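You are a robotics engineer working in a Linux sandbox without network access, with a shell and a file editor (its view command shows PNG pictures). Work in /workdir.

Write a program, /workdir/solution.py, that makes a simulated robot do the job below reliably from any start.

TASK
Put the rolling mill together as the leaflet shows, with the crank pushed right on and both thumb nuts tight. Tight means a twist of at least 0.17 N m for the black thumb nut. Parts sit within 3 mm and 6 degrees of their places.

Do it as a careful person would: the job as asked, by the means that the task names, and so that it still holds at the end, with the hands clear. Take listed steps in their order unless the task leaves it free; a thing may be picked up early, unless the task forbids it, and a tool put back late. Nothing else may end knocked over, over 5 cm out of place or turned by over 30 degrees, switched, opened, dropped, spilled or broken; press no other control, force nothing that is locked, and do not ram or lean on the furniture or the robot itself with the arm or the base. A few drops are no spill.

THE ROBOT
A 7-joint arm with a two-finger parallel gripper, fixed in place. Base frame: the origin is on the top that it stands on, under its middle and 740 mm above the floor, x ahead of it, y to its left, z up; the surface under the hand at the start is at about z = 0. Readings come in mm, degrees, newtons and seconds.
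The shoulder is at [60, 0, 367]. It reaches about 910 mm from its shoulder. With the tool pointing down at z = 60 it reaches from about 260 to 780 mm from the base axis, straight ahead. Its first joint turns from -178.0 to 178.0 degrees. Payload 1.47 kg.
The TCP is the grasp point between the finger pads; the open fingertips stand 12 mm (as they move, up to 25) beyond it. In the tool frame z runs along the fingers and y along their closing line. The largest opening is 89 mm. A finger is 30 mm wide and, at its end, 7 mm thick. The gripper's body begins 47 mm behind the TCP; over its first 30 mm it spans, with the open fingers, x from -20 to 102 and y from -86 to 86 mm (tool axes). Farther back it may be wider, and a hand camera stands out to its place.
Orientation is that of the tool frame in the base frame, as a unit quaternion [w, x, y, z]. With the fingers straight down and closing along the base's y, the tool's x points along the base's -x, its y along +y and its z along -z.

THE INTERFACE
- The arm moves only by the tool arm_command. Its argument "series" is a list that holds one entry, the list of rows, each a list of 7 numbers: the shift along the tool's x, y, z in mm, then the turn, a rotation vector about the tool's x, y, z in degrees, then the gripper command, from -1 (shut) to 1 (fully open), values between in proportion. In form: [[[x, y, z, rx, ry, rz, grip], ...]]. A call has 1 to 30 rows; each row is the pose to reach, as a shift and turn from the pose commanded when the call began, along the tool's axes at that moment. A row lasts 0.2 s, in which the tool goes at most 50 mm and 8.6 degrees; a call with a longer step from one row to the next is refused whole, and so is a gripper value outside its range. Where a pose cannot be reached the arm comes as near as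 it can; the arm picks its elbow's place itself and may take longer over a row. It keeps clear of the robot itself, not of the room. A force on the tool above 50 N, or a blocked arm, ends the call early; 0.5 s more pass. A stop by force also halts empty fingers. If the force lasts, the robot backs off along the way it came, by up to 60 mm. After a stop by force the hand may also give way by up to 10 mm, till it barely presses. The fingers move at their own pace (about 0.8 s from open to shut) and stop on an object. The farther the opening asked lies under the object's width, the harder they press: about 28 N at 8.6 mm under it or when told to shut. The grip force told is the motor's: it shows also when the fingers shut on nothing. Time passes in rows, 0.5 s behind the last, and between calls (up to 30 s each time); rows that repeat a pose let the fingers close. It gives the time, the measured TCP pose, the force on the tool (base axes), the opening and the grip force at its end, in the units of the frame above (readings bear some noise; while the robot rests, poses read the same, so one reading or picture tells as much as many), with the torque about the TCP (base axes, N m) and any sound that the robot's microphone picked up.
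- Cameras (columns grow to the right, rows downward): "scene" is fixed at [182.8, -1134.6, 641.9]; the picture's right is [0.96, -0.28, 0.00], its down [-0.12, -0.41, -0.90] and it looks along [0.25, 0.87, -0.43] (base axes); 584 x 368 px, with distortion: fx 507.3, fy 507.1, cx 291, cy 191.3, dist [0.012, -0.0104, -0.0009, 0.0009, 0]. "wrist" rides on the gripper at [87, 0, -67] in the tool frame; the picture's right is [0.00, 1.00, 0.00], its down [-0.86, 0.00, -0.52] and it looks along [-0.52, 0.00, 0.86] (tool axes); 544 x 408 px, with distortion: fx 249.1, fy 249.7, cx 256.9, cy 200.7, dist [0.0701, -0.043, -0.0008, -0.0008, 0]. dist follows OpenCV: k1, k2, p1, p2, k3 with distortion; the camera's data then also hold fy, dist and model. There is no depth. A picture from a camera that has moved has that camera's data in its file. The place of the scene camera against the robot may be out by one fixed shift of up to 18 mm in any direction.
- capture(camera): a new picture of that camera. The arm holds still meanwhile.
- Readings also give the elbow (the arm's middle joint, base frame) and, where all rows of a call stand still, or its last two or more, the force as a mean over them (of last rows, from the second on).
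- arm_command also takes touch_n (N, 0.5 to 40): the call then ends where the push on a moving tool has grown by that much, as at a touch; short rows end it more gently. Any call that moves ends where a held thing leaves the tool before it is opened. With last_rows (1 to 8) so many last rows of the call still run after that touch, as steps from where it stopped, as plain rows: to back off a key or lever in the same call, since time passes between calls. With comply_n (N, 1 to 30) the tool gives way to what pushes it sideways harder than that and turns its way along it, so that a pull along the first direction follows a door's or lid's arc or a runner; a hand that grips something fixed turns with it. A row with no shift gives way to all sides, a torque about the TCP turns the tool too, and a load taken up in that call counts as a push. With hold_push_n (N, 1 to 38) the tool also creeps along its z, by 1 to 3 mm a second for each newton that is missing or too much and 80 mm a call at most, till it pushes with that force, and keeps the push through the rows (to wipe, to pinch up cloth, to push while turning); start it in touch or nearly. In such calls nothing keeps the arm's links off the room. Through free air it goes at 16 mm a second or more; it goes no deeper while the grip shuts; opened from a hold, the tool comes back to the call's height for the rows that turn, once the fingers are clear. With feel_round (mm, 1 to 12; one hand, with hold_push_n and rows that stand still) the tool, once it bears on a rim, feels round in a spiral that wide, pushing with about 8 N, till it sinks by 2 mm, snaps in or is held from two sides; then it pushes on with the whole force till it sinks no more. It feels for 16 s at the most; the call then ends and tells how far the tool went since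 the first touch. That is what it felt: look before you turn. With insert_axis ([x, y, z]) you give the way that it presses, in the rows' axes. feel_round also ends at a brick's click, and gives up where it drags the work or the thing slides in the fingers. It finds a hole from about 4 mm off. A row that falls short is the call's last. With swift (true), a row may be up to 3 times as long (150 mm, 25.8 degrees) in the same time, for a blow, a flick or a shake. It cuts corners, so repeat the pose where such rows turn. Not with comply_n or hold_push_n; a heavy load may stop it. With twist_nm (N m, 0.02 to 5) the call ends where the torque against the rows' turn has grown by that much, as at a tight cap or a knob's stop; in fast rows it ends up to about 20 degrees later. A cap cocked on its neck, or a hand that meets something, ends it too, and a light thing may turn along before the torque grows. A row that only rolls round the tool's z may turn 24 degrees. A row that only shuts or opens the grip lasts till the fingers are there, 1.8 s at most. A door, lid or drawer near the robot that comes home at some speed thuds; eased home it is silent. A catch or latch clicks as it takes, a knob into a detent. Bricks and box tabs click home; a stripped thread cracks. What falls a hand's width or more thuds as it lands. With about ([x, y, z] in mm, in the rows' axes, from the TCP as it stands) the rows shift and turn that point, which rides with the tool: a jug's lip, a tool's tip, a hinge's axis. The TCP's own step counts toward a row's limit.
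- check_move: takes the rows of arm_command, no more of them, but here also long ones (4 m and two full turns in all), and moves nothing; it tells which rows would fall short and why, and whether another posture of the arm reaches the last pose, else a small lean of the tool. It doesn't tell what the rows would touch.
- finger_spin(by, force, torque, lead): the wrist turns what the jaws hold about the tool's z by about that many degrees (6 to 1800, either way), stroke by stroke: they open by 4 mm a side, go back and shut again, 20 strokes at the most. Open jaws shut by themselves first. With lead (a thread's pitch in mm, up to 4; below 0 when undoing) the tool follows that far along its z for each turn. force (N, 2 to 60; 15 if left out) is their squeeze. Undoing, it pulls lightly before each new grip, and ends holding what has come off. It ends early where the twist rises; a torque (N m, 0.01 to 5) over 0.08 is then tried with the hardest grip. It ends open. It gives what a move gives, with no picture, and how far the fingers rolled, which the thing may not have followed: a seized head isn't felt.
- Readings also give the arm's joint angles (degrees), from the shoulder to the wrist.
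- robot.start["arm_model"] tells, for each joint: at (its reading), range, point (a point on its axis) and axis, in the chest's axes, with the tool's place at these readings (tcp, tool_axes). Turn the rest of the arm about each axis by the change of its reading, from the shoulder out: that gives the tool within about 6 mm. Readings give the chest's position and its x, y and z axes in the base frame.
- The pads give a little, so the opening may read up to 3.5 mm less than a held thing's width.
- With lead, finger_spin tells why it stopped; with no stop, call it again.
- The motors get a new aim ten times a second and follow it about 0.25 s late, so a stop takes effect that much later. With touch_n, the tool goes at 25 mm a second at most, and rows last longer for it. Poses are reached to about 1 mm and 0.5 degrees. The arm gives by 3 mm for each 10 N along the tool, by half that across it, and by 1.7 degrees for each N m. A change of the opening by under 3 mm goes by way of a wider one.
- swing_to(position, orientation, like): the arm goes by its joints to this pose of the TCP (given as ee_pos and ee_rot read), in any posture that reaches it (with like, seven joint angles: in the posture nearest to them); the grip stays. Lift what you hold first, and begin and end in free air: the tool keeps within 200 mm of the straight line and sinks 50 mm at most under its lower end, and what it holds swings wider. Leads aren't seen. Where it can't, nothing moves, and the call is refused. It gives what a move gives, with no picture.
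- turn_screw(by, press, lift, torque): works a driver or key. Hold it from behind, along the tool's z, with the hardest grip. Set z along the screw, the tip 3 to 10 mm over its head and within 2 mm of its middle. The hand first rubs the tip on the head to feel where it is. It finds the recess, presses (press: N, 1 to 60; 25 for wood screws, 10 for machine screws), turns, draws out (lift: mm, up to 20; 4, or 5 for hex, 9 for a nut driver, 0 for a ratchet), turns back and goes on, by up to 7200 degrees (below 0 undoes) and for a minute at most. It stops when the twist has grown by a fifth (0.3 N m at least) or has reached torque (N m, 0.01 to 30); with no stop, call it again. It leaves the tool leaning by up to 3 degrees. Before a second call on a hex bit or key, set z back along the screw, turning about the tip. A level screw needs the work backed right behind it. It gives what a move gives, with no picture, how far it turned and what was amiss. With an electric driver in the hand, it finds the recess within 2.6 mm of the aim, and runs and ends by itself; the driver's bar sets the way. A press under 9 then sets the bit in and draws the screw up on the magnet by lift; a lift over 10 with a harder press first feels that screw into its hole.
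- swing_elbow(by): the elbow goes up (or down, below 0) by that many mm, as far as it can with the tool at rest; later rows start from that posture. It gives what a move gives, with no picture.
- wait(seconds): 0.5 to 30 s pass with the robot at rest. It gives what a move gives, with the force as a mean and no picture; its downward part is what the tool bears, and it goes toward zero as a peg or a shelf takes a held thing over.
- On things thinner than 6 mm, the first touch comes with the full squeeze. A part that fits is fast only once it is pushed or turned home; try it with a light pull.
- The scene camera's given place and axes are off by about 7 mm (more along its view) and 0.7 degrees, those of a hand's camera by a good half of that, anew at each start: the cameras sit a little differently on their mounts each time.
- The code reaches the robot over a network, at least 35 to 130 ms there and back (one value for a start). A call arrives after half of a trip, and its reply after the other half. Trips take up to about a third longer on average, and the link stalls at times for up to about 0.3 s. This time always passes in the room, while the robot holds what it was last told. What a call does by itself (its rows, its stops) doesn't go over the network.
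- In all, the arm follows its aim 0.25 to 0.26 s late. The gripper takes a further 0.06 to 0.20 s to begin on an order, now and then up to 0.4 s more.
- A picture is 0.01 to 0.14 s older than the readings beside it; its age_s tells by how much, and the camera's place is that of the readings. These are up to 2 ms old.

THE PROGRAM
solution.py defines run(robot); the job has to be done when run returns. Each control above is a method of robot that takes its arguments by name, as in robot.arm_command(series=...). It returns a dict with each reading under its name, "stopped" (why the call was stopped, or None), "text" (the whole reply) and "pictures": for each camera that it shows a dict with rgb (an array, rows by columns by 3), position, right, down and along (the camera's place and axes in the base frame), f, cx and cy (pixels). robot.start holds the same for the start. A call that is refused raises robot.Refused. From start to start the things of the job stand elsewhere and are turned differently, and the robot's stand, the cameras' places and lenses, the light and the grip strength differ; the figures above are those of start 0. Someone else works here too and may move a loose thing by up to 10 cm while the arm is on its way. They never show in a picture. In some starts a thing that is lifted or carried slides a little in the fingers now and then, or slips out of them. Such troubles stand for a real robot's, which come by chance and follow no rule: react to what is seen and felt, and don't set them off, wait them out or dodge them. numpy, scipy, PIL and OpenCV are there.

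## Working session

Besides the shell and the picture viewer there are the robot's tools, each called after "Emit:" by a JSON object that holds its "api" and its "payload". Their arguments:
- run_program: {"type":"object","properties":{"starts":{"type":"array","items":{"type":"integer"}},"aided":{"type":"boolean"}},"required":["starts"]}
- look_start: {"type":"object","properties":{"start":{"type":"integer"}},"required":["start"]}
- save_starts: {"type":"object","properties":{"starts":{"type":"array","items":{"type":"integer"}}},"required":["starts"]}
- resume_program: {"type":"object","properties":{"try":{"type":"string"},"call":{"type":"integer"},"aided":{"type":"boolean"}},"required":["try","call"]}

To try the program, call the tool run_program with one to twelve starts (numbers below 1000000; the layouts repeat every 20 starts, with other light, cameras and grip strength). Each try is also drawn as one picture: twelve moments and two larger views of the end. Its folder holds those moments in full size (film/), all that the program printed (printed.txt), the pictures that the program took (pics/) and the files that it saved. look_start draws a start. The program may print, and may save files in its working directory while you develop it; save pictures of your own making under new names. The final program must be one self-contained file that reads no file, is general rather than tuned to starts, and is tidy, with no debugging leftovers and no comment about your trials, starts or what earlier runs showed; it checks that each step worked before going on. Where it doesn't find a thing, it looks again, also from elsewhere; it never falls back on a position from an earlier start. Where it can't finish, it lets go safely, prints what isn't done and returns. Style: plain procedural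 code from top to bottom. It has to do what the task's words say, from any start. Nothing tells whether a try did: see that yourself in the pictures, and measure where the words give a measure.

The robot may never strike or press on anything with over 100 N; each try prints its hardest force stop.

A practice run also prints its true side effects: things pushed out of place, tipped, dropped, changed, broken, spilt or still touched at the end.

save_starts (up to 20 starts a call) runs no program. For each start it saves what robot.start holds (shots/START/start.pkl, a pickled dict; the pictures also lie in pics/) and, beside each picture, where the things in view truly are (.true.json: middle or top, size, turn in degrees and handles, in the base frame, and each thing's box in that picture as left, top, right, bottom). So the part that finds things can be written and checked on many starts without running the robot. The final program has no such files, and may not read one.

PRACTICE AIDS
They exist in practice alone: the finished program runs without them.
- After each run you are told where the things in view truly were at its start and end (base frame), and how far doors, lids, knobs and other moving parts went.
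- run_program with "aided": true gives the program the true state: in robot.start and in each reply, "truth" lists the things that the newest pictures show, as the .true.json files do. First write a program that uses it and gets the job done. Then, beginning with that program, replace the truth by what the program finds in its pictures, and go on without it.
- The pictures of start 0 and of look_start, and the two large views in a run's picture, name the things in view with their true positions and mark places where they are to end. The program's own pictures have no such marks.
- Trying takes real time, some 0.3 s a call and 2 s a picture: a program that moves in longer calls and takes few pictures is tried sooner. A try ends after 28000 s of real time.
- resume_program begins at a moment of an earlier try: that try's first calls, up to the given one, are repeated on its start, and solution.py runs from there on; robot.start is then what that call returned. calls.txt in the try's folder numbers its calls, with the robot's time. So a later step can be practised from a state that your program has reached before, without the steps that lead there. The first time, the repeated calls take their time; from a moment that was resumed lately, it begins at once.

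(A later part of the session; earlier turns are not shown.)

```bash
cd /workdir && ls -la . src my runs
```

```text
.:
total 40
drwxr-xr-x  8 agent agent 4096 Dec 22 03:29 .
drwxr-xr-x 22 root  root  4096 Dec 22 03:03 ..
drwxr-xr-x  2 agent agent 4096 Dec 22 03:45 my
drwxr-xr-x  2 agent agent 4096 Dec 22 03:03 pics
drwxr-xr-x 10 agent agent 4096 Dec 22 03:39 runs
drwxr-xr-x 21 agent agent 4096 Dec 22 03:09 shots
-rw-r--r--  1 agent agent 3524 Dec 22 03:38 solution.py
drwxr-xr-x  2 agent agent 4096 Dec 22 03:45 src
drwxr-xr-x  3 agent agent 4096 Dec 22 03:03 start0

my:
total 44188
drwxr-xr-x 2 agent agent     4096 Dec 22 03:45 .
drwxr-xr-x 8 agent agent     4096 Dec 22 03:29 ..
-rw-r--r-- 1 agent agent 10661348 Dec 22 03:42 P5.pkl
-rw-r--r-- 1 agent agent 23978755 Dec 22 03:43 P5b.pkl
-rw-r--r-- 1 agent agent     2143 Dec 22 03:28 ba.py
-rw-r--r-- 1 agent agent      873 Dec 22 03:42 d5.py
-rw-r--r-- 1 agent agent     3912 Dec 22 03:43 d6.py
-rw-r--r-- 1 agent agent     1192 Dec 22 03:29 d_frame.py
-rw-r--r-- 1 agent agent     1703 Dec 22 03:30 d_parts.py
-rw-r--r-- 1 agent agent      706 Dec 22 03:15 e1.py
-rw-r--r-- 1 agent agent      276 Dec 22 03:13 e2.py
-rw-r--r-- 1 agent agent     3401 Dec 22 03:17 e3.py
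-rw-r--r-- 1 agent agent     3384 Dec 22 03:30 e4.py
-rw-r--r-- 1 agent agent     1507 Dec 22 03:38 e5.py
-rw-r--r-- 1 agent agent     3545 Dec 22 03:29 fitdim.py
-rw-r--r-- 1 agent agent     1049 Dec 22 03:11 geo.py
-rw-r--r-- 1 agent agent     1567 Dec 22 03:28 meas.py
-rw-r--r-- 1 agent agent     2017 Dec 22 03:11 mlib.py
-rw-r--r-- 1 agent agent      866 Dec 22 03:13 mont.py
-rw-r--r-- 1 agent agent  3553176 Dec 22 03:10 mont0.png
-rw-r--r-- 1 agent agent  3435745 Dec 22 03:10 mont1.png
-rw-r--r-- 1 agent agent   375547 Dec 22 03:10 mont2.png
-rw-r--r-- 1 agent agent     1022 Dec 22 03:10 summ.py
-rw-r--r-- 1 agent agent      536 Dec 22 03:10 summ2.py
-rw-r--r-- 1 agent agent  1092367 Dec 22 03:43 t.png
-rw-r--r-- 1 agent agent   940679 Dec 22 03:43 t2.png
-rw-r--r-- 1 agent agent  1114794 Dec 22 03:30 t3.png
-rw-r--r-- 1 agent agent      919 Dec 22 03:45 t_ik.py

runs:
total 40
drwxr-xr-x 10 agent agent 4096 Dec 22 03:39 .
drwxr-xr-x  8 agent agent 4096 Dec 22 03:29 ..
drwxr-xr-x  3 agent agent 4096 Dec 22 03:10 002_start1
drwxr-xr-x  4 agent agent 4096 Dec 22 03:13 003_start2
drwxr-xr-x  4 agent agent 4096 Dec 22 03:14 004_start7
drwxr-xr-x  4 agent agent 4096 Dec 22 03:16 005_start7
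drwxr-xr-x  4 agent agent 4096 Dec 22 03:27 006_start7
drwxr-xr-x  4 agent agent 4096 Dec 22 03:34 007_start12
drwxr-xr-x  4 agent agent 4096 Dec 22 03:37 007_start5
drwxr-xr-x  4 agent agent 4096 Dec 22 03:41 008_start7

src:
total 28
drwxr-xr-x 2 agent agent 4096 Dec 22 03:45 .
drwxr-xr-x 8 agent agent 4096 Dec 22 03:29 ..
-rw-r--r-- 1 agent agent 1689 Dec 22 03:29 a_head.py
-rw-r--r-- 1 agent agent 4541 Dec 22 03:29 b_solid.py
-rw-r--r-- 1 agent agent 5436 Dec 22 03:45 e_arm.py
```

```bash
cd /workdir && cat src/a_head.py src/b_solid.py src/e_arm.py
```

```text
"""Put the rolling mill together as its leaflet shows.

Lengths are in mm and angles in degrees. A pose is a 4x4 matrix. Every part is
a small model of convex solids; its pose is measured by laying the model's
edges over pictures of the hand camera.
"""
import itertools

import cv2
import numpy as np
from scipy import ndimage
from scipy.spatial.transform import Rotation


# ---------------------------------------------------------------- geometry

X, Y, Z = np.eye(3)


def unit(v):
    v = np.asarray(v, float)
    return v / (np.linalg.norm(v, axis=-1, keepdims=True) + 1e-12)


def shift(x=0.0, y=0.0, z=0.0):
    pose = np.eye(4)
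    pose[:3, 3] = x, y, z
    return pose


def turn(vector):
    pose = np.eye(4)
    pose[:3, :3] = Rotation.from_rotvec(vector, degrees=True).as_matrix()
    return pose


def inverse(pose):
    back = np.eye(4)
    back[:3, :3] = pose[:3, :3].T
    back[:3, 3] = -pose[:3, :3].T @ pose[:3, 3]
    return back


def carry(pose, points):
    return np.asarray(points, float) @ pose[:3, :3].T + pose[:3, 3]


def turn_of(pose):
    return Rotation.from_matrix(pose[:3, :3]).as_rotvec(degrees=True)


def yaw_of(pose):
    return np.degrees(np.arctan2(pose[1, 0], pose[0, 0]))


def angle_between(a, b):
    return np.degrees(np.arccos(np.clip(unit(a) @ unit(b), -1, 1)))


def nudge(pose, step, pivot=(0, 0, 0)):
    """The pose shifted and turned, in its own axes, about a point of its own."""
    return pose @ shift(*(step[:3] + pivot)) @ turn(step[3:]) @ shift(*-np.asarray(pivot, float))


def differ(a, b):
    """Distance and angle between two poses."""
    return np.linalg.norm(a[:3, 3] - b[:3, 3]), np.linalg.norm(turn_of(inverse(a) @ b))


# ------------------------------------------------------------------ solids

def loft(rings, colour):
    """A convex solid through parallel rings of corners: its faces and edges."""
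    rings = np.array(rings, float)
    layers, n = rings.shape[:2]
    middle = rings.mean((0, 1))
    following = np.roll(rings, -1, 1)
    sides = unit(np.cross(following[1:] - rings[:-1], rings[1:] - following[:-1]))
    sides *= np.sign(np.sum(sides * (rings[:-1] - middle), -1, keepdims=True))
    cap = unit(np.cross(rings[0, 1] - rings[0, 0], rings[0, 2] - rings[0, 1]))
    cap *= np.sign(cap @ (rings[-1, 0] - middle))
    bands = np.concatenate([np.tile(-cap, (1, n, 1)), sides, np.tile(cap, (1, n, 1))])
    normals = np.vstack([-cap, cap, sides.reshape(-1, 3)])
    anchors = np.vstack([rings[0, 0], rings[-1, 0], rings[:-1].reshape(-1, 3)])
    around = np.stack([rings, following, bands[:-1], bands[1:]], 2).reshape(-1, 4, 3)
    along = np.stack([rings[:-1], rings[1:], sides, np.roll(sides, 1, 1)], 2).reshape(-1, 4, 3)
    return dict(corners=rings.reshape(-1, 3), normals=normals, offsets=np.sum(normals * anchors, 1),
                edges=np.vstack([around, along]), colour=colour,
                smooth=np.r_[np.zeros(len(around), bool), np.full(len(along), n > 8)])


def oblong(x0, x1, y0, y1, z):
    return [(x0, y0, z), (x1, y0, z), (x1, y1, z), (x0, y1, z)]


def box(x0, x1, y0, y1, z0, z1, colour):
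    return loft([oblong(x0, x1, y0, y1, z0), oblong(x0, x1, y0, y1, z1)], colour)


def rod(axis, u, v, profile, colour, n=24):
    """A turned solid along x or z through (u, v); the profile lists (place, radius)."""
    a = np.arange(n) * 2 * np.pi / n
    rings = [np.c_[u + r * np.cos(a), v + r * np.sin(a), np.full(n, h)] for h, r in profile]
    return loft([ring if axis == "z" else ring[:, [2, 0, 1]] for ring in rings], colour)


def depth_in(solids, points):
    """How deep points lie in a set of solids; below zero, about how far outside."""
    return np.max([np.min(s["offsets"] - points @ s["normals"].T, -1) for s in solids], 0)


def make_model(solids, holes=(), spacing=1.5):
    """Solids with points along their open edges. Holes give only the rim at their far end."""
    rims = [h["edges"][len(h["corners"]) // 2:len(h["corners"])] for h in holes]
    edges = np.vstack([s["edges"] for s in solids] + rims)
    smooth = np.concatenate([s["smooth"] for s in solids] + [np.zeros(len(r), bool) for r in rims])
    counts = np.maximum(1, np.round(np.linalg.norm(edges[:, 1] - edges[:, 0], axis=1) / spacing)).astype(int)
    index = np.repeat(np.arange(len(edges)), counts)
    share = np.concatenate([(np.arange(c) + 0.5) / c for c in counts])
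    start, end, left, right = edges[index].transpose(1, 0, 2)
    points = start + (end - start) * share[:, None]
    tangents = unit(end - start)
    is_rim = index >= len(edges) - sum(map(len, rims))
    left = np.where(is_rim[:, None], right, left)
    a = (np.arange(16) + 0.5)[:, None, None] * np.pi / 8
    ring = points + 0.1 * (np.cos(a) * left + np.sin(a) * np.cross(tangents, left))
    filled = (depth_in(solids, ring) > 0).sum(0)
    keep = is_rim | np.where(smooth[index], filled <= 8, (filled != 8) & (filled < 15))
    corners = np.vstack([s["corners"] for s in solids])
    return dict(solids=solids, points=points[keep], tangents=tangents[keep], left=left[keep],
                right=right[keep], smooth=smooth[index][keep], corners=corners,
                middle=(corners.min(0) + corners.max(0)) / 2, edges=edges, index=index[keep], share=share[keep])


def hidden(solids, points, eye):
    """Which points have one of the solids between them and the eye."""
    rays = eye - points
    near = 0.4 / np.linalg.norm(rays, axis=1)
    behind = np.zeros(len(points), bool)
    for s in solids:
        room = s["offsets"] - 0.02 - points @ s["normals"].T
        rate = rays @ s["normals"].T
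        meet = room / np.where(rate == 0, 1e-9, rate)
        enter = np.maximum(np.where(rate < 0, meet, 0).max(1), near)
        behind |= enter < np.where(rate >= 0, meet, 1).min(1)
    return behind


def edges_in_sight(model, eye):
    """Indices of the edge points seen from an eye, and which of them lie on an outline."""
    rays = eye - model["points"]
    left, right = np.sum(model["left"] * rays, 1) > 0, np.sum(model["right"] * rays, 1) > 0
    facing = np.flatnonzero(np.where(model["smooth"], left != right, left | right))
    seen = facing[~hidden(model["solids"], model["points"][facing], eye)]
    return seen, left[seen] != right[seen]


# --------------------------------------------------------------------- arm

FULL_OPENING = 89.0
LENS_ON_TOOL = shift(87, 0, -67) @ turn(Y * -31.1) @ turn(Z * 90)
now = {}


def reading(reply):
    """Keep what a reply tells about the arm."""
    w, x, y, z = reply["ee_rot"]
    tool = shift(*reply["ee_pos"])
    tool[:3, :3] = Rotation.from_quat([x, y, z, w]).as_matrix()
    now.update(tool=tool, gap=reply["finger_gap"], joints=np.array(reply["joint angles"], float),
               force=np.array(reply.get("mean force", reply["ft_force"]), float), stopped=reply["stopped"])
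    return reply


def arm_poses(joints):
    """For rows of joint angles: the tool's poses, and each joint's point and axis."""
    arm = now["arm"]
    chain = np.tile(now["chest"], (len(joints), 1, 1))
    points, axes = [], []
    for i, (point, axis) in enumerate(zip(np.array(arm["point"]), unit(arm["axis"]))):
        points.append(chain[:, :3, :3] @ point + chain[:, :3, 3])
        axes.append(chain[:, :3, :3] @ axis)
        link = np.tile(np.eye(4), (len(joints), 1, 1))
        link[:, :3, :3] = Rotation.from_rotvec(np.outer(joints[:, i] - arm["at"][i], axis), degrees=True).as_matrix()
        link[:, :3, 3] = point - link[:, :3, :3] @ point
        chain = chain @ link
    tool = shift(*arm["tcp"])
    tool[:3, :3] = np.transpose(arm["tool_axes"])
    return chain @ tool, np.stack(points, 1), np.stack(axes, 1)


def postures(poses, seed=None):
    """Joint angles for tool poses, with the elbow up, and whether each is reached with room to spare."""
    poses = np.asarray(poses)
    low, high = np.transpose(now["arm"]["range"]) + np.array([[8, 5, 110, 28, 60, 95, 12], [-8, -5, -110, -4, -60, -25, -12]])
    if seed is None:
        wrist = poses[:, :3, 3] - 247 * poses[:, :3, 2] - now["shoulder"]
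        bearing = np.degrees(np.arctan2(wrist[:, 1], wrist[:, 0]))
        joints = np.tile([0.0, 15, 0, 110, 0, 55, 0], (len(poses), 1))
        joints[:, 0] = bearing
        facing = np.degrees(np.arctan2(poses[:, 1, 0] - poses[:, 0, 1], poses[:, 0, 0] + poses[:, 1, 1]))
        facing = np.degrees(np.arctan2(poses[:, 1, 0] + poses[:, 0, 1], poses[:, 0, 0] - poses[:, 1, 1]))
        joints[:, 6] = (bearing - facing + 180) % 360 - 180
    else:
        joints = np.array(np.broadcast_to(seed, (len(poses), 7)))
    for _ in range(24):
        joints = np.clip(joints, low, high)
        tools, points, axes = arm_poses(joints)
        twist = Rotation.from_matrix(poses[:, :3, :3] @ tools[:, :3, :3].transpose(0, 2, 1)).as_rotvec()
        miss = np.c_[poses[:, :3, 3] - tools[:, :3, 3], 250 * twist]
        if np.abs(miss).max() < 0.2:
            break
        rates = np.concatenate([np.cross(axes, tools[:, None, :3, 3] - points), 250 * axes], 2)
        stiffness = np.where((joints <= low) | (joints >= high), 1e3, [1, 1, 8, 1, 1, 1, 1]) * 60.0
        normal = rates @ rates.transpose(0, 2, 1) + stiffness[:, :, None] * np.eye(7)
        step = np.degrees(np.linalg.solve(normal, rates @ miss[:, :, None])[:, :, 0])
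        joints = joints + step / np.maximum(1, np.abs(step).max(1, keepdims=True) / 25)
    return np.clip(joints, low, high), np.abs(miss).max(1) < 1.5


def between(a, b, pace=48.0, turning=8.3):
    """Poses on the straight way from a to b, a row apart."""
    way, twist = b[:3, 3] - a[:3, 3], turn_of(inverse(a) @ b)
    n = max(1, int(np.ceil(max(np.linalg.norm(way) / pace, np.linalg.norm(twist) / turning))))
    return [shift(*way * k / n) @ a @ turn(twist * k / n) for k in range(1, n + 1)]


def follow(poses, opening=None, **options):
    """Send the tool through poses, one a row. True if it got to the last one."""
    if opening is not None:
        now["opening"] = opening
    grip = float(np.clip(2 * now["opening"] / FULL_OPENING - 1, -1, 1))
    while poses:
        start = now["aim"]
        steps = [inverse(start) @ pose for pose in poses[:30]]
        wide = [k for k, step in enumerate(steps) if np.linalg.norm(turn_of(step)) > 100]
        steps = steps[:wide[0] + 1] if wide else steps
        rows = [[*map(float, step[:3, 3]), *map(float, turn_of(step)), grip] for step in steps]
        reading(now["robot"].arm_command(series=[rows], **options))
        now["aim"], poses = poses[len(steps) - 1], poses[len(steps):]
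        if now["stopped"]:
            now["aim"] = now["tool"]
            return False
    return True


def straight(goal, opening=None, pace=48.0, **options):
    return follow(between(now["aim"], goal, pace), opening, **options)


def swing(goal, joints):
    x, y, z, w = Rotation.from_matrix(goal[:3, :3]).as_quat()
    reading(now["robot"].swing_to(position=goal[:3, 3].tolist(), orientation=[w, x, y, z], like=joints.tolist()))
    now["aim"] = now["tool"] if now["stopped"] else goal


def looking(target, distance, bearing, slant):
    """The tool pose whose camera sees a target from that bearing, slanted off the vertical."""
    lens = shift(*target) @ turn(Z * bearing) @ turn(Y * (180 + slant)) @ turn(Z * -90) @ shift(z=-distance)
    return lens @ inverse(LENS_ON_TOOL)


def begin(robot):
    chest = shift(*robot.start["chest position"])
    chest[:3, :3] = np.transpose(robot.start["chest axes"])
    arm = robot.start["arm_model"]
    now.update(robot=robot, arm=arm, chest=chest, shoulder=carry(chest, arm["point"][0]),
               opening=FULL_OPENING, mount=np.eye(4))
    reading(robot.start)
    now["aim"] = now["tool"]
```

View /workdir/start0/pics/000_scene.png

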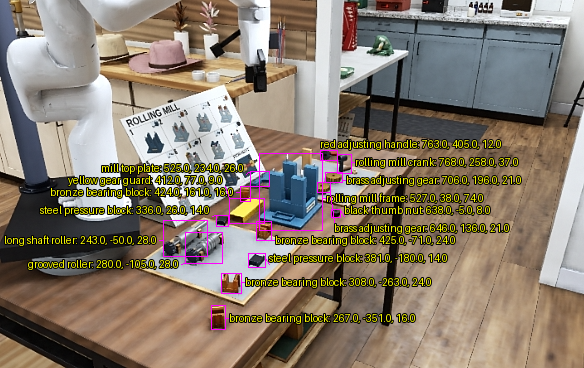

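View /workdir/start0/pics/000_wrist.png

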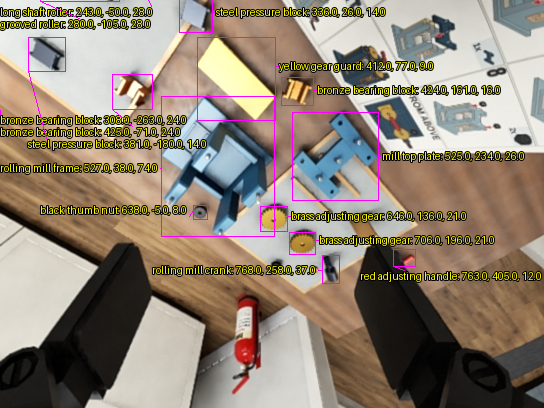

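```bash
cd /workdir && cat my/geo.py my/mont.py my/meas.py my/fitdim.py my/d_frame.py my/d_parts.py my/d6.py my/t_ik.py my/summ.py
```

```text
import numpy as np, json, cv2, pickle
def loadpic(p):
    d=json.load(open(p[:-4]+'.json')); d['rgb']=cv2.imread(p)[...,::-1].copy()
    for k in('position','right','down','along','dist'): d[k]=np.array(d[k],float)
    return d
def K(p): return np.array([[p['f'],0,p['cx']],[0,p['fy'],p['cy']],[0,0,1]])
def Rc(p): return np.array([p['right'],p['down'],p['along']]).T
def ray(p,uv):
    uv=np.array(uv,float).reshape(-1,1,2)
    n=cv2.undistortPoints(uv,K(p),np.array(p['dist'],float)).reshape(-1,2)
    d=np.c_[n,np.ones(len(n))]@Rc(p).T
    return d/np.linalg.norm(d,axis=1,keepdims=True)
def onz(p,uv,z):
    d=ray(p,uv); return p['position']+d*((z-p['position'][2])/d[:,2])[:,None]
def proj(p,X):
    X=np.array(X,float).reshape(-1,3); c=(X-p['position'])@Rc(p)
    return cv2.projectPoints(c,np.zeros(3),np.zeros(3),K(p),np.array(p['dist'],float))[0].reshape(-1,2)
def tri(obs):
    A=np.zeros((3,3));b=np.zeros(3)
    for p,uv in obs:
        d=ray(p,uv)[0]; M=np.eye(3)-np.outer(d,d); A+=M; b+=M@p['position']
    return np.linalg.solve(A,b)
import sys,cv2,numpy as np
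def mont(files,out,cols=3,sc=1.0,rot=False,crop=None):
    ims=[]
    for f in files:
        i=cv2.imread(f) if isinstance(f,str) else f
        if crop: i=i[crop[1]:crop[3],crop[0]:crop[2]]
        if rot: i=i[::-1,::-1]
        i=cv2.resize(i,None,fx=sc,fy=sc,interpolation=cv2.INTER_CUBIC if sc>1 else cv2.INTER_AREA)
        if isinstance(f,str): cv2.putText(i,f.split('/')[-1][:-4],(4,14),0,.45,(0,255,0),1)
        ims.append(i)
    h=max(i.shape[0] for i in ims);w=max(i.shape[1] for i in ims)
    rows=(len(ims)+cols-1)//cols
    M=np.zeros((rows*h,cols*w,3),np.uint8)
    for k,i in enumerate(ims): M[k//cols*h:k//cols*h+i.shape[0],k%cols*w:k%cols*w+i.shape[1]]=i
    cv2.imwrite(out,M)
if __name__=='__main__':
    cols=int(sys.argv[1]); sc=float(sys.argv[2]); rot=sys.argv[3]=='r'
    mont(sys.argv[4:],'my/t.png',cols,sc,rot)
import sys,glob,pickle; sys.path.insert(0,'my')
from geo import *
from scipy.spatial.transform import Rotation as Rot
from mont import mont
def adj(p,x):
    q=dict(p); R=Rc(p); u,_,vt=np.linalg.svd(R);R=u@vt; q['position']=p['position']+R@x[:3]; R=R@Rot.from_rotvec(x[3:6],degrees=True).as_matrix()
    q['right'],q['down'],q['along']=R.T
    return q
L=pickle.load(open('runs/006_start7/log.pkl','rb'))
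CAL=np.array([0.103,1.687,-8.318,0.03,-0.026,0.053])
P=[adj(l[4],CAL) for l in L]
def rz(a): return Rot.from_euler('z',a,degrees=True).as_matrix()
def rect(p,o,yaw,axis,val,ur,vr,sc=6,grid=10,gam=.6):
    ax='xyz'.index(axis); ua,va={0:(1,2),1:(0,2),2:(0,1)}[ax]
    U,V=np.meshgrid(ur[0]+np.arange((ur[1]-ur[0])*sc)/sc,vr[1]-np.arange((vr[1]-vr[0])*sc)/sc)
    X=np.zeros(U.shape+(3,));X[...,ax]=val;X[...,ua]=U;X[...,va]=V
    uv=proj(p,X.reshape(-1,3)@rz(yaw).T+o).reshape(U.shape+(2,)).astype(np.float32)
    im=cv2.remap(p['rgb'][...,::-1].copy(),uv[...,0],uv[...,1],cv2.INTER_CUBIC)
    im=((im/255.)**gam*255).astype(np.uint8); g=im.copy()
    for u in range(int(np.ceil(ur[0]/grid))*grid,ur[1],grid):
        x=int((u-ur[0])*sc); cv2.line(g,(x,0),(x,9999),(0,255,0),1); cv2.putText(im,str(u),(x+1,10),0,.35,(255,255,255),1);cv2.putText(g,str(u),(x+1,10),0,.35,(255,255,255),1)
    for v in range(int(np.ceil(vr[0]/grid))*grid,vr[1],grid):
        y=int((vr[1]-v)*sc); cv2.line(g,(0,y),(9999,y),(0,255,0),1); cv2.putText(im,str(v),(1,y-1),0,.35,(255,255,255),1);cv2.putText(g,str(v),(1,y-1),0,.35,(255,255,255),1)
    return cv2.addWeighted(im,.7,g,.3,0)
import sys; sys.path.insert(0,'my')
exec(open('src/a_head.py').read()); exec(open('src/b_solid.py').read())
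from meas import *
from scipy.optimize import least_squares
def prep(p):
    if 'im' not in p: p['im']=cv2.GaussianBlur((p['rgb']/255.).astype(np.float32)**.8,(0,0),.5)
    return p['im']
def search(p,uv,nrm,reach,sigma):
    im=prep(p); off=np.arange(-reach-1,reach+1.01,.5); tan=nrm[:,::-1]*[1,-1]
    prof=0
    for t in(-1,0,1):
        q=(uv[:,None]+off[None,:,None]*nrm[:,None]+t*tan[:,None]).astype(np.float32)
        prof=prof+cv2.remap(im,q[...,0],q[...,1],cv2.INTER_CUBIC)/3
    g=np.linalg.norm(prof[:,2:]-prof[:,:-2],axis=2); o=off[1:-1]
    pk=(g[:,1:-1]>=g[:,:-2])&(g[:,1:-1]>g[:,2:])
    sc=pk*np.minimum(g[:,1:-1],.15)*np.exp(-o[1:-1]**2/2/sigma**2)
    k=sc.argmax(1)+1; i=np.arange(len(uv)); a,b,c=g[i,k-1],g[i,k],g[i,k+1]
    d=o[k]+.25*(a-c)/np.minimum(a-2*b+c,-1e-9)
    w=np.where(sc.max(1)>0,np.clip((b-.015)/.06,0,1),0)
    return np.where(w>0,d,0),w
def fingers(uv): return ((uv[:,1]>235)&((uv[:,0]<170)|(uv[:,0]>345)))|(uv[:,1]>365)|(uv[:,0]<5)|(uv[:,0]>538)|(uv[:,1]<5)
def fitdim(build,dims,free,obs,spacing=1.5,sched=(4,3,2,1.5,1,1),posefree=(0,1,2,3,4,5),quiet=False):
    """obs: list of [pose,[pics]]"""
    dims=dict(dims)
    for sg in sched:
        m=make_model(*build(**dims),spacing=spacing)
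        dP=[]
        for k in free:
            e=make_model(*build(**{**dims,k:dims[k]+.01}),spacing=50)['edges'][m['index']]
            dP.append((e[:,0]+(e[:,1]-e[:,0])*m['share'][:,None]-m['points'])/.01)
        Js=[];rs=[];ws=[];n=len(free)+6*len(obs)
        for oi,(T,pics) in enumerate(obs):
            for p in pics:
                s,_=edges_in_sight(m,carry(inverse(T),p['position']))
                uv=proj(p,carry(T,m['points'][s])); ok=~fingers(uv); s=s[ok];uv=uv[ok]
                t=proj(p,carry(T,m['points'][s]+.1*m['tangents'][s]))-uv; nrm=unit(t)[:,::-1]*[1,-1]
                d,w=search(p,uv,nrm,int(sg*2+1),sg); w=w*np.clip(np.linalg.norm(t,axis=1)*10,0,1)
                J=np.zeros((len(s),n))
                for j,D in enumerate(dP): J[:,j]=((proj(p,carry(T,m['points'][s]+.1*D[s]))-uv)*nrm).sum(1)*10
                for j in posefree: J[:,len(free)+6*oi+j]=((proj(p,carry(nudge(T,np.eye(6)[j]*.1),m['points'][s]))-uv)*nrm).sum(1)*10
                Js.append(J);rs.append(d);ws.append(w)
        J=np.vstack(Js);r=np.concatenate(rs);w0=np.concatenate(ws);x=np.zeros(n)
        for it in range(8):
            w=w0/(1+((r-J@x)/(sg*.5))**2); H=J.T@(J*w[:,None])+np.eye(n)*.3; x=np.linalg.solve(H,J.T@(w*r))
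        for j,k in enumerate(free): dims[k]+=x[j]
        for oi,o in enumerate(obs): o[0]=nudge(o[0],x[len(free)+6*oi:][:6])
    sd=np.sqrt(np.diag(np.linalg.inv(H)))*.5
    if not quiet:
        print(' '.join(f'{k}={dims[k]:.2f}({sd[j]:.2f})' for j,k in enumerate(free)),'med res',np.median(abs(r[w0>.5])).round(2))
        for T,_ in obs: print('  pose',T[:3,3].round(2),'yaw',yaw_of(T).round(2),'z axis',T[:3,2].round(4))
    return dims,make_model(*build(**dims),spacing=spacing)
def overlay(m,T,p,sc=4,pad=8,gam=.6):
    s,_=edges_in_sight(m,carry(inverse(T),p['position'])); uv=proj(p,carry(T,m['points'][s]))
    a=np.maximum(uv.min(0)-pad,0).astype(int); b=(uv.max(0)+pad).astype(int)
    im=p['rgb'][a[1]:b[1],a[0]:b[0],::-1]; im=cv2.resize(((im/255.)**gam*255).astype(np.uint8),None,fx=sc,fy=sc,interpolation=cv2.INTER_CUBIC)
    for q in (uv-a+.5)*sc-.5: cv2.circle(im,(int(round(q[0])),int(round(q[1]))),1,(0,255,0),-1)
    return im[::-1,::-1].copy()
exec(open('my/fitdim.py').read())
def build(bx0,bx1,by,bz,xi,xo,yi,yo,top,ch,cz,sill,wy,wz,px,py,pr,pl,ps,pc,sx0,sx1,sy,sw,sz):
    c='blue';S=[box(bx0,bx1,-by,by,0,bz,c)]
    for sx in(1,-1):
        a,b=sorted([sx*xi,sx*xo])
        S.append(box(a,b,-yi,yi,bz,sill,c))
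        for s in(1,-1):
            y0,y1=sorted([s*yi,s*yo]); t0,t1=sorted([s*(yi+ch),s*yo])
            S.append(loft([oblong(a,b,y0,y1,bz),oblong(a,b,y0,y1,top-cz),oblong(a+ch,b-ch,t0,t1,top)],c))
            h=pl if s==sx else ps
            S.append(rod('z',sx*px,s*py,[(top,pr),(h-pc,pr),(h,pr-1)],'steel',12))
        S.append(box(-xi,xi,*sorted([sx*wy,sx*yo]),bz,wz,c))
        S.append(box(sx0-sw,sx1+sw,*sorted([sx*sy,sx*(sy+sw)]),bz,sz,c))
    S+=[box(sx0-sw,sx0,-sy,sy,bz,sz,c),box(sx1,sx1+sw,-sy,sy,bz,sz,c)]
    return S,[]
d=dict(bx0=-88,bx1=58,by=62,bz=12,xi=31,xo=48,yi=13.5,yo=50,top=127,ch=2,cz=3,sill=45,wy=42,wz=34,px=40,py=41,pr=3,pl=148,ps=135,pc=1.5,sx0=-72,sx1=-52,sy=22.5,sw=3,sz=16)
obs=[[shift(566,-20,0)@turn(Z*121)@shift(15,0,0),P[:6]]]
d,m=fitdim(build,d,list(d),obs,2,sched=(5,4,4,3,3,2,2,1.5,1,1),posefree=(0,1,3,4,5))
mont([overlay(m,obs[0][0],p,3.5) for p in (P[0],P[2])],'my/t.png',2)
exec(open('my/fitdim.py').read())
o=np.array([558.55,-7.65,0])
ims=[rect(P[i],o,120.63,'z',16,(-85,-40),(-35,35),sc=9,grid=5) for i in (0,3,4,5)]
mont(ims,'my/t.png',4)
def bearing(hx,by,fy,fx,h,gy,gz,ch,cz):
    c='b';S=[box(-hx,hx,-gy,gy,0,gz,c)]
    for s in(1,-1):
        a,b=sorted([s*gy,s*by]);t0,t1=sorted([s*(gy+ch),s*by])
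        S.append(loft([oblong(-hx,hx,a,b,0),oblong(-hx,hx,a,b,h-cz),oblong(-hx,hx,t0,t1,h)],c))
        for t in(1,-1): S.append(box(*sorted([t*fx,t*hx]),*sorted([s*by,s*fy]),0,h,c))
    return S,[]
d=dict(hx=12,by=13.2,fy=17,fx=8.6,h=31,gy=6.4,gz=9,ch=2.5,cz=4)
obs=[[shift(421,-430,0)@turn(Z*81),P[6:11]]]
d,m=fitdim(bearing,d,list(d),obs,1,sched=(3,2,2,1.5,1,1,1),posefree=(0,1,2,5))
ims=[overlay(m,obs[0][0],p,5) for p in P[6:10]]
def press(hx,by,fy,fx,h):
    c='b';S=[box(-hx,hx,-by,by,0,h,c)]
    for s in(1,-1):
        for t in(1,-1): S.append(box(*sorted([t*fx,t*hx]),*sorted([s*by,s*fy]),0,h,c))
    return S,[]
d=dict(hx=12,by=13.2,fy=17,fx=8.6,h=12)
obs=[[shift(457,-244,8)@turn(Z*-54),P[11:14]]]
d,m=fitdim(press,d,list(d),obs,1,sched=(3,2,2,1.5,1,1,1),posefree=(0,1,2,5))
ims+=[overlay(m,obs[0][0],p,5) for p in P[11:14]]
def guard(hx,hy,h,w,wb,wt):
    c='y';S=[box(-hx,-hx+wb,-hy,hy,0,h,c),box(-hx+wb,hx,-hy+w,hy-w,h-wt,h,c)]
    for s in(1,-1): S.append(box(-hx+wb,hx,*sorted([s*hy,s*(hy-w)]),0,h,c))
    return S,[]
d=dict(hx=9.5,hy=22,h=108,w=2.5,wb=2.5,wt=2.5)
obs=[[shift(252,-313,0)@turn(Z*179),P[14:21]]]
d,m=fitdim(guard,d,list(d),obs,1.5,sched=(3,2,2,1.5,1,1,1),posefree=(0,1,2,5))
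ims+=[overlay(m,obs[0][0],P[18],2)]
mont(ims,'my/t2.png',4)
o=np.array([356,-168,28])
mont([rect(P[24],o,45,'z',0,(-80,100),(-25,90),sc=8,grid=10)],'my/t3.png',1)
exec(open('my/fitdim.py').read())
exec(open('my/d_frame.py').read().split('\n',1)[1].split('d=dict')[0])
d=dict(bx0=-86.5,bx1=57.3,by=61.25,bz=12.2,xi=32.05,xo=47.8,yi=13.7,yo=49.8,top=126.05,ch=1.9,cz=3.9,sill=49.9,wy=40.8,wz=38.7,px=40,py=40,pr=2.65,pl=148.4,ps=134.6,pc=.5,sx0=-73.7,sx1=-53,sy=23,sw=3.5,sz=16)
m=make_model(*build(**d),spacing=2)
P=pickle.load(open('my/P5.pkl','rb'))
T=shift(518,-30,0)@turn(Z*64)@shift(14.6,0,0)
for sg in (4,3,2,1.5,1,1):
    C=[]
    for p in P[:4]+P[4:5]:
        s,_=edges_in_sight(m,carry(inverse(T),p['position'])); uv=proj(p,carry(T,m['points'][s])); ok=~fingers(uv); s=s[ok];uv=uv[ok]
        t=proj(p,carry(T,m['points'][s]+.1*m['tangents'][s]))-uv; nrm=unit(t)[:,::-1]*[1,-1]; dd,w=search(p,uv,nrm,int(2*sg+1),sg)
        C.append((p,s,uv+dd[:,None]*nrm,nrm,w))
    f=lambda x:np.concatenate([((proj(adj(p,x[:6]),carry(nudge(T,np.r_[x[6:8],0,0,0,x[8]]),m['points'][s]))-q)*n).sum(1)*w for p,s,q,n,w in C])
    r=least_squares(f,np.zeros(9),loss='cauchy',f_scale=sg*.5,diff_step=1e-3,x_scale=1); P=[adj(p,r.x[:6]) for p in P]; T=nudge(T,np.r_[r.x[6:8],0,0,0,r.x[8]]); print(r.x.round(2))
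print(carry(T,[-14.6,0,0]),yaw_of(T))
pickle.dump(P,open('my/P5b.pkl','wb'))
from meas import P as P7
def plate(xi,xo,hy,wy,h,pp,pr,ph,pc,hx,hh,hr):
    c='b';S=[box(-xi,xi,-wy,wy,0,h,c)]+[box(*sorted([s*xi,s*xo]),-hy,hy,0,h,c) for s in(1,-1)]
    S+=[rod('z',s*pp,0,[(h,pr),(ph-pc,pr),(ph,pr-1)],'s',12) for s in(-1,0,1)]
    return S,[rod('z',a*hx,b*hh,[(0,hr),(h,hr)],'k',12) for a in(1,-1) for b in(1,-1)]
d=dict(xi=29,xo=51,hy=51,wy=19,h=12,pp=40,pr=3,ph=24,pc=2,hx=40,hh=40,hr=3.5)
obs=[[shift(405,112,0)@turn(Z*136),[P[5],P[0],P[4],P[3]]],[shift(667,141,16)@turn(Z*-103),[P7[27],P7[2],P7[3],P7[5]]]]
d,m=fitdim(plate,d,list(d),obs,1.5,sched=(4,3,2,2,1.5,1,1,1),posefree=(0,1,5))
ims=[overlay(m,obs[0][0],P[5],2.3)]
def handle(gr,gh,sr,bz,br,bl):
    return [rod('z',0,0,[(0,gr),(gh,gr)],'k'),rod('z',0,0,[(gh,sr),(bz,sr)],'k'),rod('x',0,bz,[(-bl,br-1),(-bl+1,br),(bl-1,br),(bl,br-1)],'r')],[]
d=dict(gr=15.5,gh=10,sr=7,bz=46,br=6,bl=29)
obs=[[shift(650,408,8)@turn(Z*56),[P[6],P[7],P[12]]],[shift(784,312,8)@turn(Z*-86),[P7[30]]]]
d,m=fitdim(handle,d,list(d),obs,1,sched=(3,2,2,1.5,1,1,1),posefree=(0,1,5))
ims+=[overlay(m,obs[0][0],P[7],4)]
def crank(hl,hr,br,a0,a1,ay,az,gz,gr,g1):
    return [rod('x',0,0,[(-hl,hr-.7),(-hl+.7,hr),(hl-.7,hr),(hl,hr-.7)],'k'),box(a0,a1,-ay,ay,az,-8,'k'),rod('x',0,gz,[(a1,gr),(g1-1.5,gr),(g1,gr-1.5)],'w')],[rod('x',0,0,[(0,br),(s*hl,br)],'k') for s in(1,-1)]
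d=dict(hl=12,hr=11,br=6.5,a0=-4,a1=3,ay=5.5,az=-46,gz=-40,gr=7,g1=37)
obs=[[shift(669,317,55)@turn(Z*-168)@shift(-12.5,0,0),[P[9],P[11],P[12]]],[shift(854,223,55)@turn(Z*-90)@shift(-12.5,0,0),[P7[32]]]]
d,m=fitdim(crank,d,list(d),obs,1,sched=(4,3,2,2,1.5,1,1,1),posefree=(0,1,3,4,5))
ims+=[overlay(m,obs[0][0],P[12],4),overlay(m,obs[0][0],P[9],4),overlay(m,obs[1][0],P7[32],4)]
def post(hx,hy,h,pz,pr,pl): return [box(-hx,hx,-hy,hy,8,h,'w'),rod('x',0,pz,[(hx,pr),(pl,pr)],'y')],[]
c=tri([(P[13],(387-(590-442)/1.7,300-(745-680)/1.7)),(P[14],(387-(1107-884)/1.7,300-(717-680)/1.7)),(P[15],(387-(1447-1326)/1.7,300-(795-680)/1.7))]);print(c)
d=dict(hx=6,hy=15,h=c[2],pz=c[2]-12,pr=6,pl=36)
obs=[[shift(c[0],c[1],0)@turn(Z*35),[P[9],P[10],P[13],P[14],P[15],P[12]]]]
d,m=fitdim(post,d,list(d),obs,1.5,sched=(5,4,3,2,2,1.5,1,1,1),posefree=(0,1,5))
G=shift(612,178.5,0)@turn(Z*35); print('post in gear-pair frame',carry(inverse(G),obs[0][0][:3,3]))
ims+=[overlay(m,obs[0][0],P[10],2.5)]
mont(ims,'my/t.png',3)
mont([rect(P[13],G[:3,3],35,'z',16,(-110,190),(-110,190),sc=2.6,grid=20),rect(P7[28],np.array([751,71,0]),44,'z',26,(-30,30),(-30,30),sc=10,grid=5)],'my/t2.png',2)
a,b,c=[adj(loadpic(f'runs/004_start7/pics/{n}_wrist.png'),CAL) for n in('004','008','012')]
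print('stand',tri([(a,(531,125)),(b,(982-544,230)),(c,(1450-1088,205))]),tri([(a,(333,238)),(c,(1450-1088,205))]))
import pickle,time
for f in('a_head','b_solid','e_arm'): exec(open(f'src/{f}.py').read())
class R: pass
for s in (0,1,7,12):
    r=R(); r.start=pickle.load(open(f'shots/{s}/start.pkl','rb')); begin(r)
    print(arm_poses(now['joints'][None])[0][0][:3,3],now['tool'][:3,3], postures([now['tool']]))
print(LENS_ON_TOOL.round(3))
print(looking([500,0,0],200,0,31.1).round(2))
P=[looking([r*np.cos(np.radians(a)),r*np.sin(np.radians(a)),0],d,a,sl) for r,d,sl in[(330,430,12),(700,440,-12),(860,150,-20),(860,150,0),(200,150,20),(200,150,35)] for a in(-60,0,80)]
t=time.time();q,ok=postures(P);print(time.time()-t)
for p,a,b in zip(P,q,ok): print(p[:3,3].round(),a.round(),b)
# FK check against logs of another start
L=pickle.load(open('runs/006_start7/log.pkl','rb'))
r.start=pickle.load(open(f'shots/7/start.pkl','rb')); begin(r)
e=arm_poses(np.array([l[7] for l in L]))[0][:,:3,3]-[l[5] for l in L]; print(abs(e).max(0))
import json,pickle,glob,numpy as np,cv2
for s in range(20):
    if s==17: continue
    d=pickle.load(open(f'shots/{s}/start.pkl','rb'))
    print('== start',s,d['ee_pos'],d['ee_rot'],d['joint angles'],'cam',d['pictures']['scene']['position'],d['pictures']['scene']['rgb'].shape,d['pictures']['wrist']['rgb'].shape,d['pictures']['wrist']['f'])
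    t=json.load(open(f'shots/{s}/pics/000_scene.true.json'))['things']
    if s<6:
      for x in sorted(t,key=lambda x:x['name']):
        print('  ',x['name'],x['centre'],x['size'],x['yaw'],x['tilt'],x['foot_top_z'], {k:v for k,v in x.items() if k not in('name','centre','size','yaw','tilt','foot_top_z','box')} or '')
ims=[pickle.load(open(f'shots/{s}/start.pkl','rb'))['pictures']['scene']['rgb'] for s in range(20) if s!=17]
ims=[cv2.resize(i,(584,368)) for i in ims]+[np.zeros((368,584,3),np.uint8)]*5
for k in range(3):
    M=np.vstack([np.hstack(ims[k*9+r*3:k*9+r*3+3]) for r in range(3) if len(ims[k*9+r*3:k*9+r*3+3])==3])
    cv2.imwrite(f'my/mont{k}.png',M[...,::-1])
```

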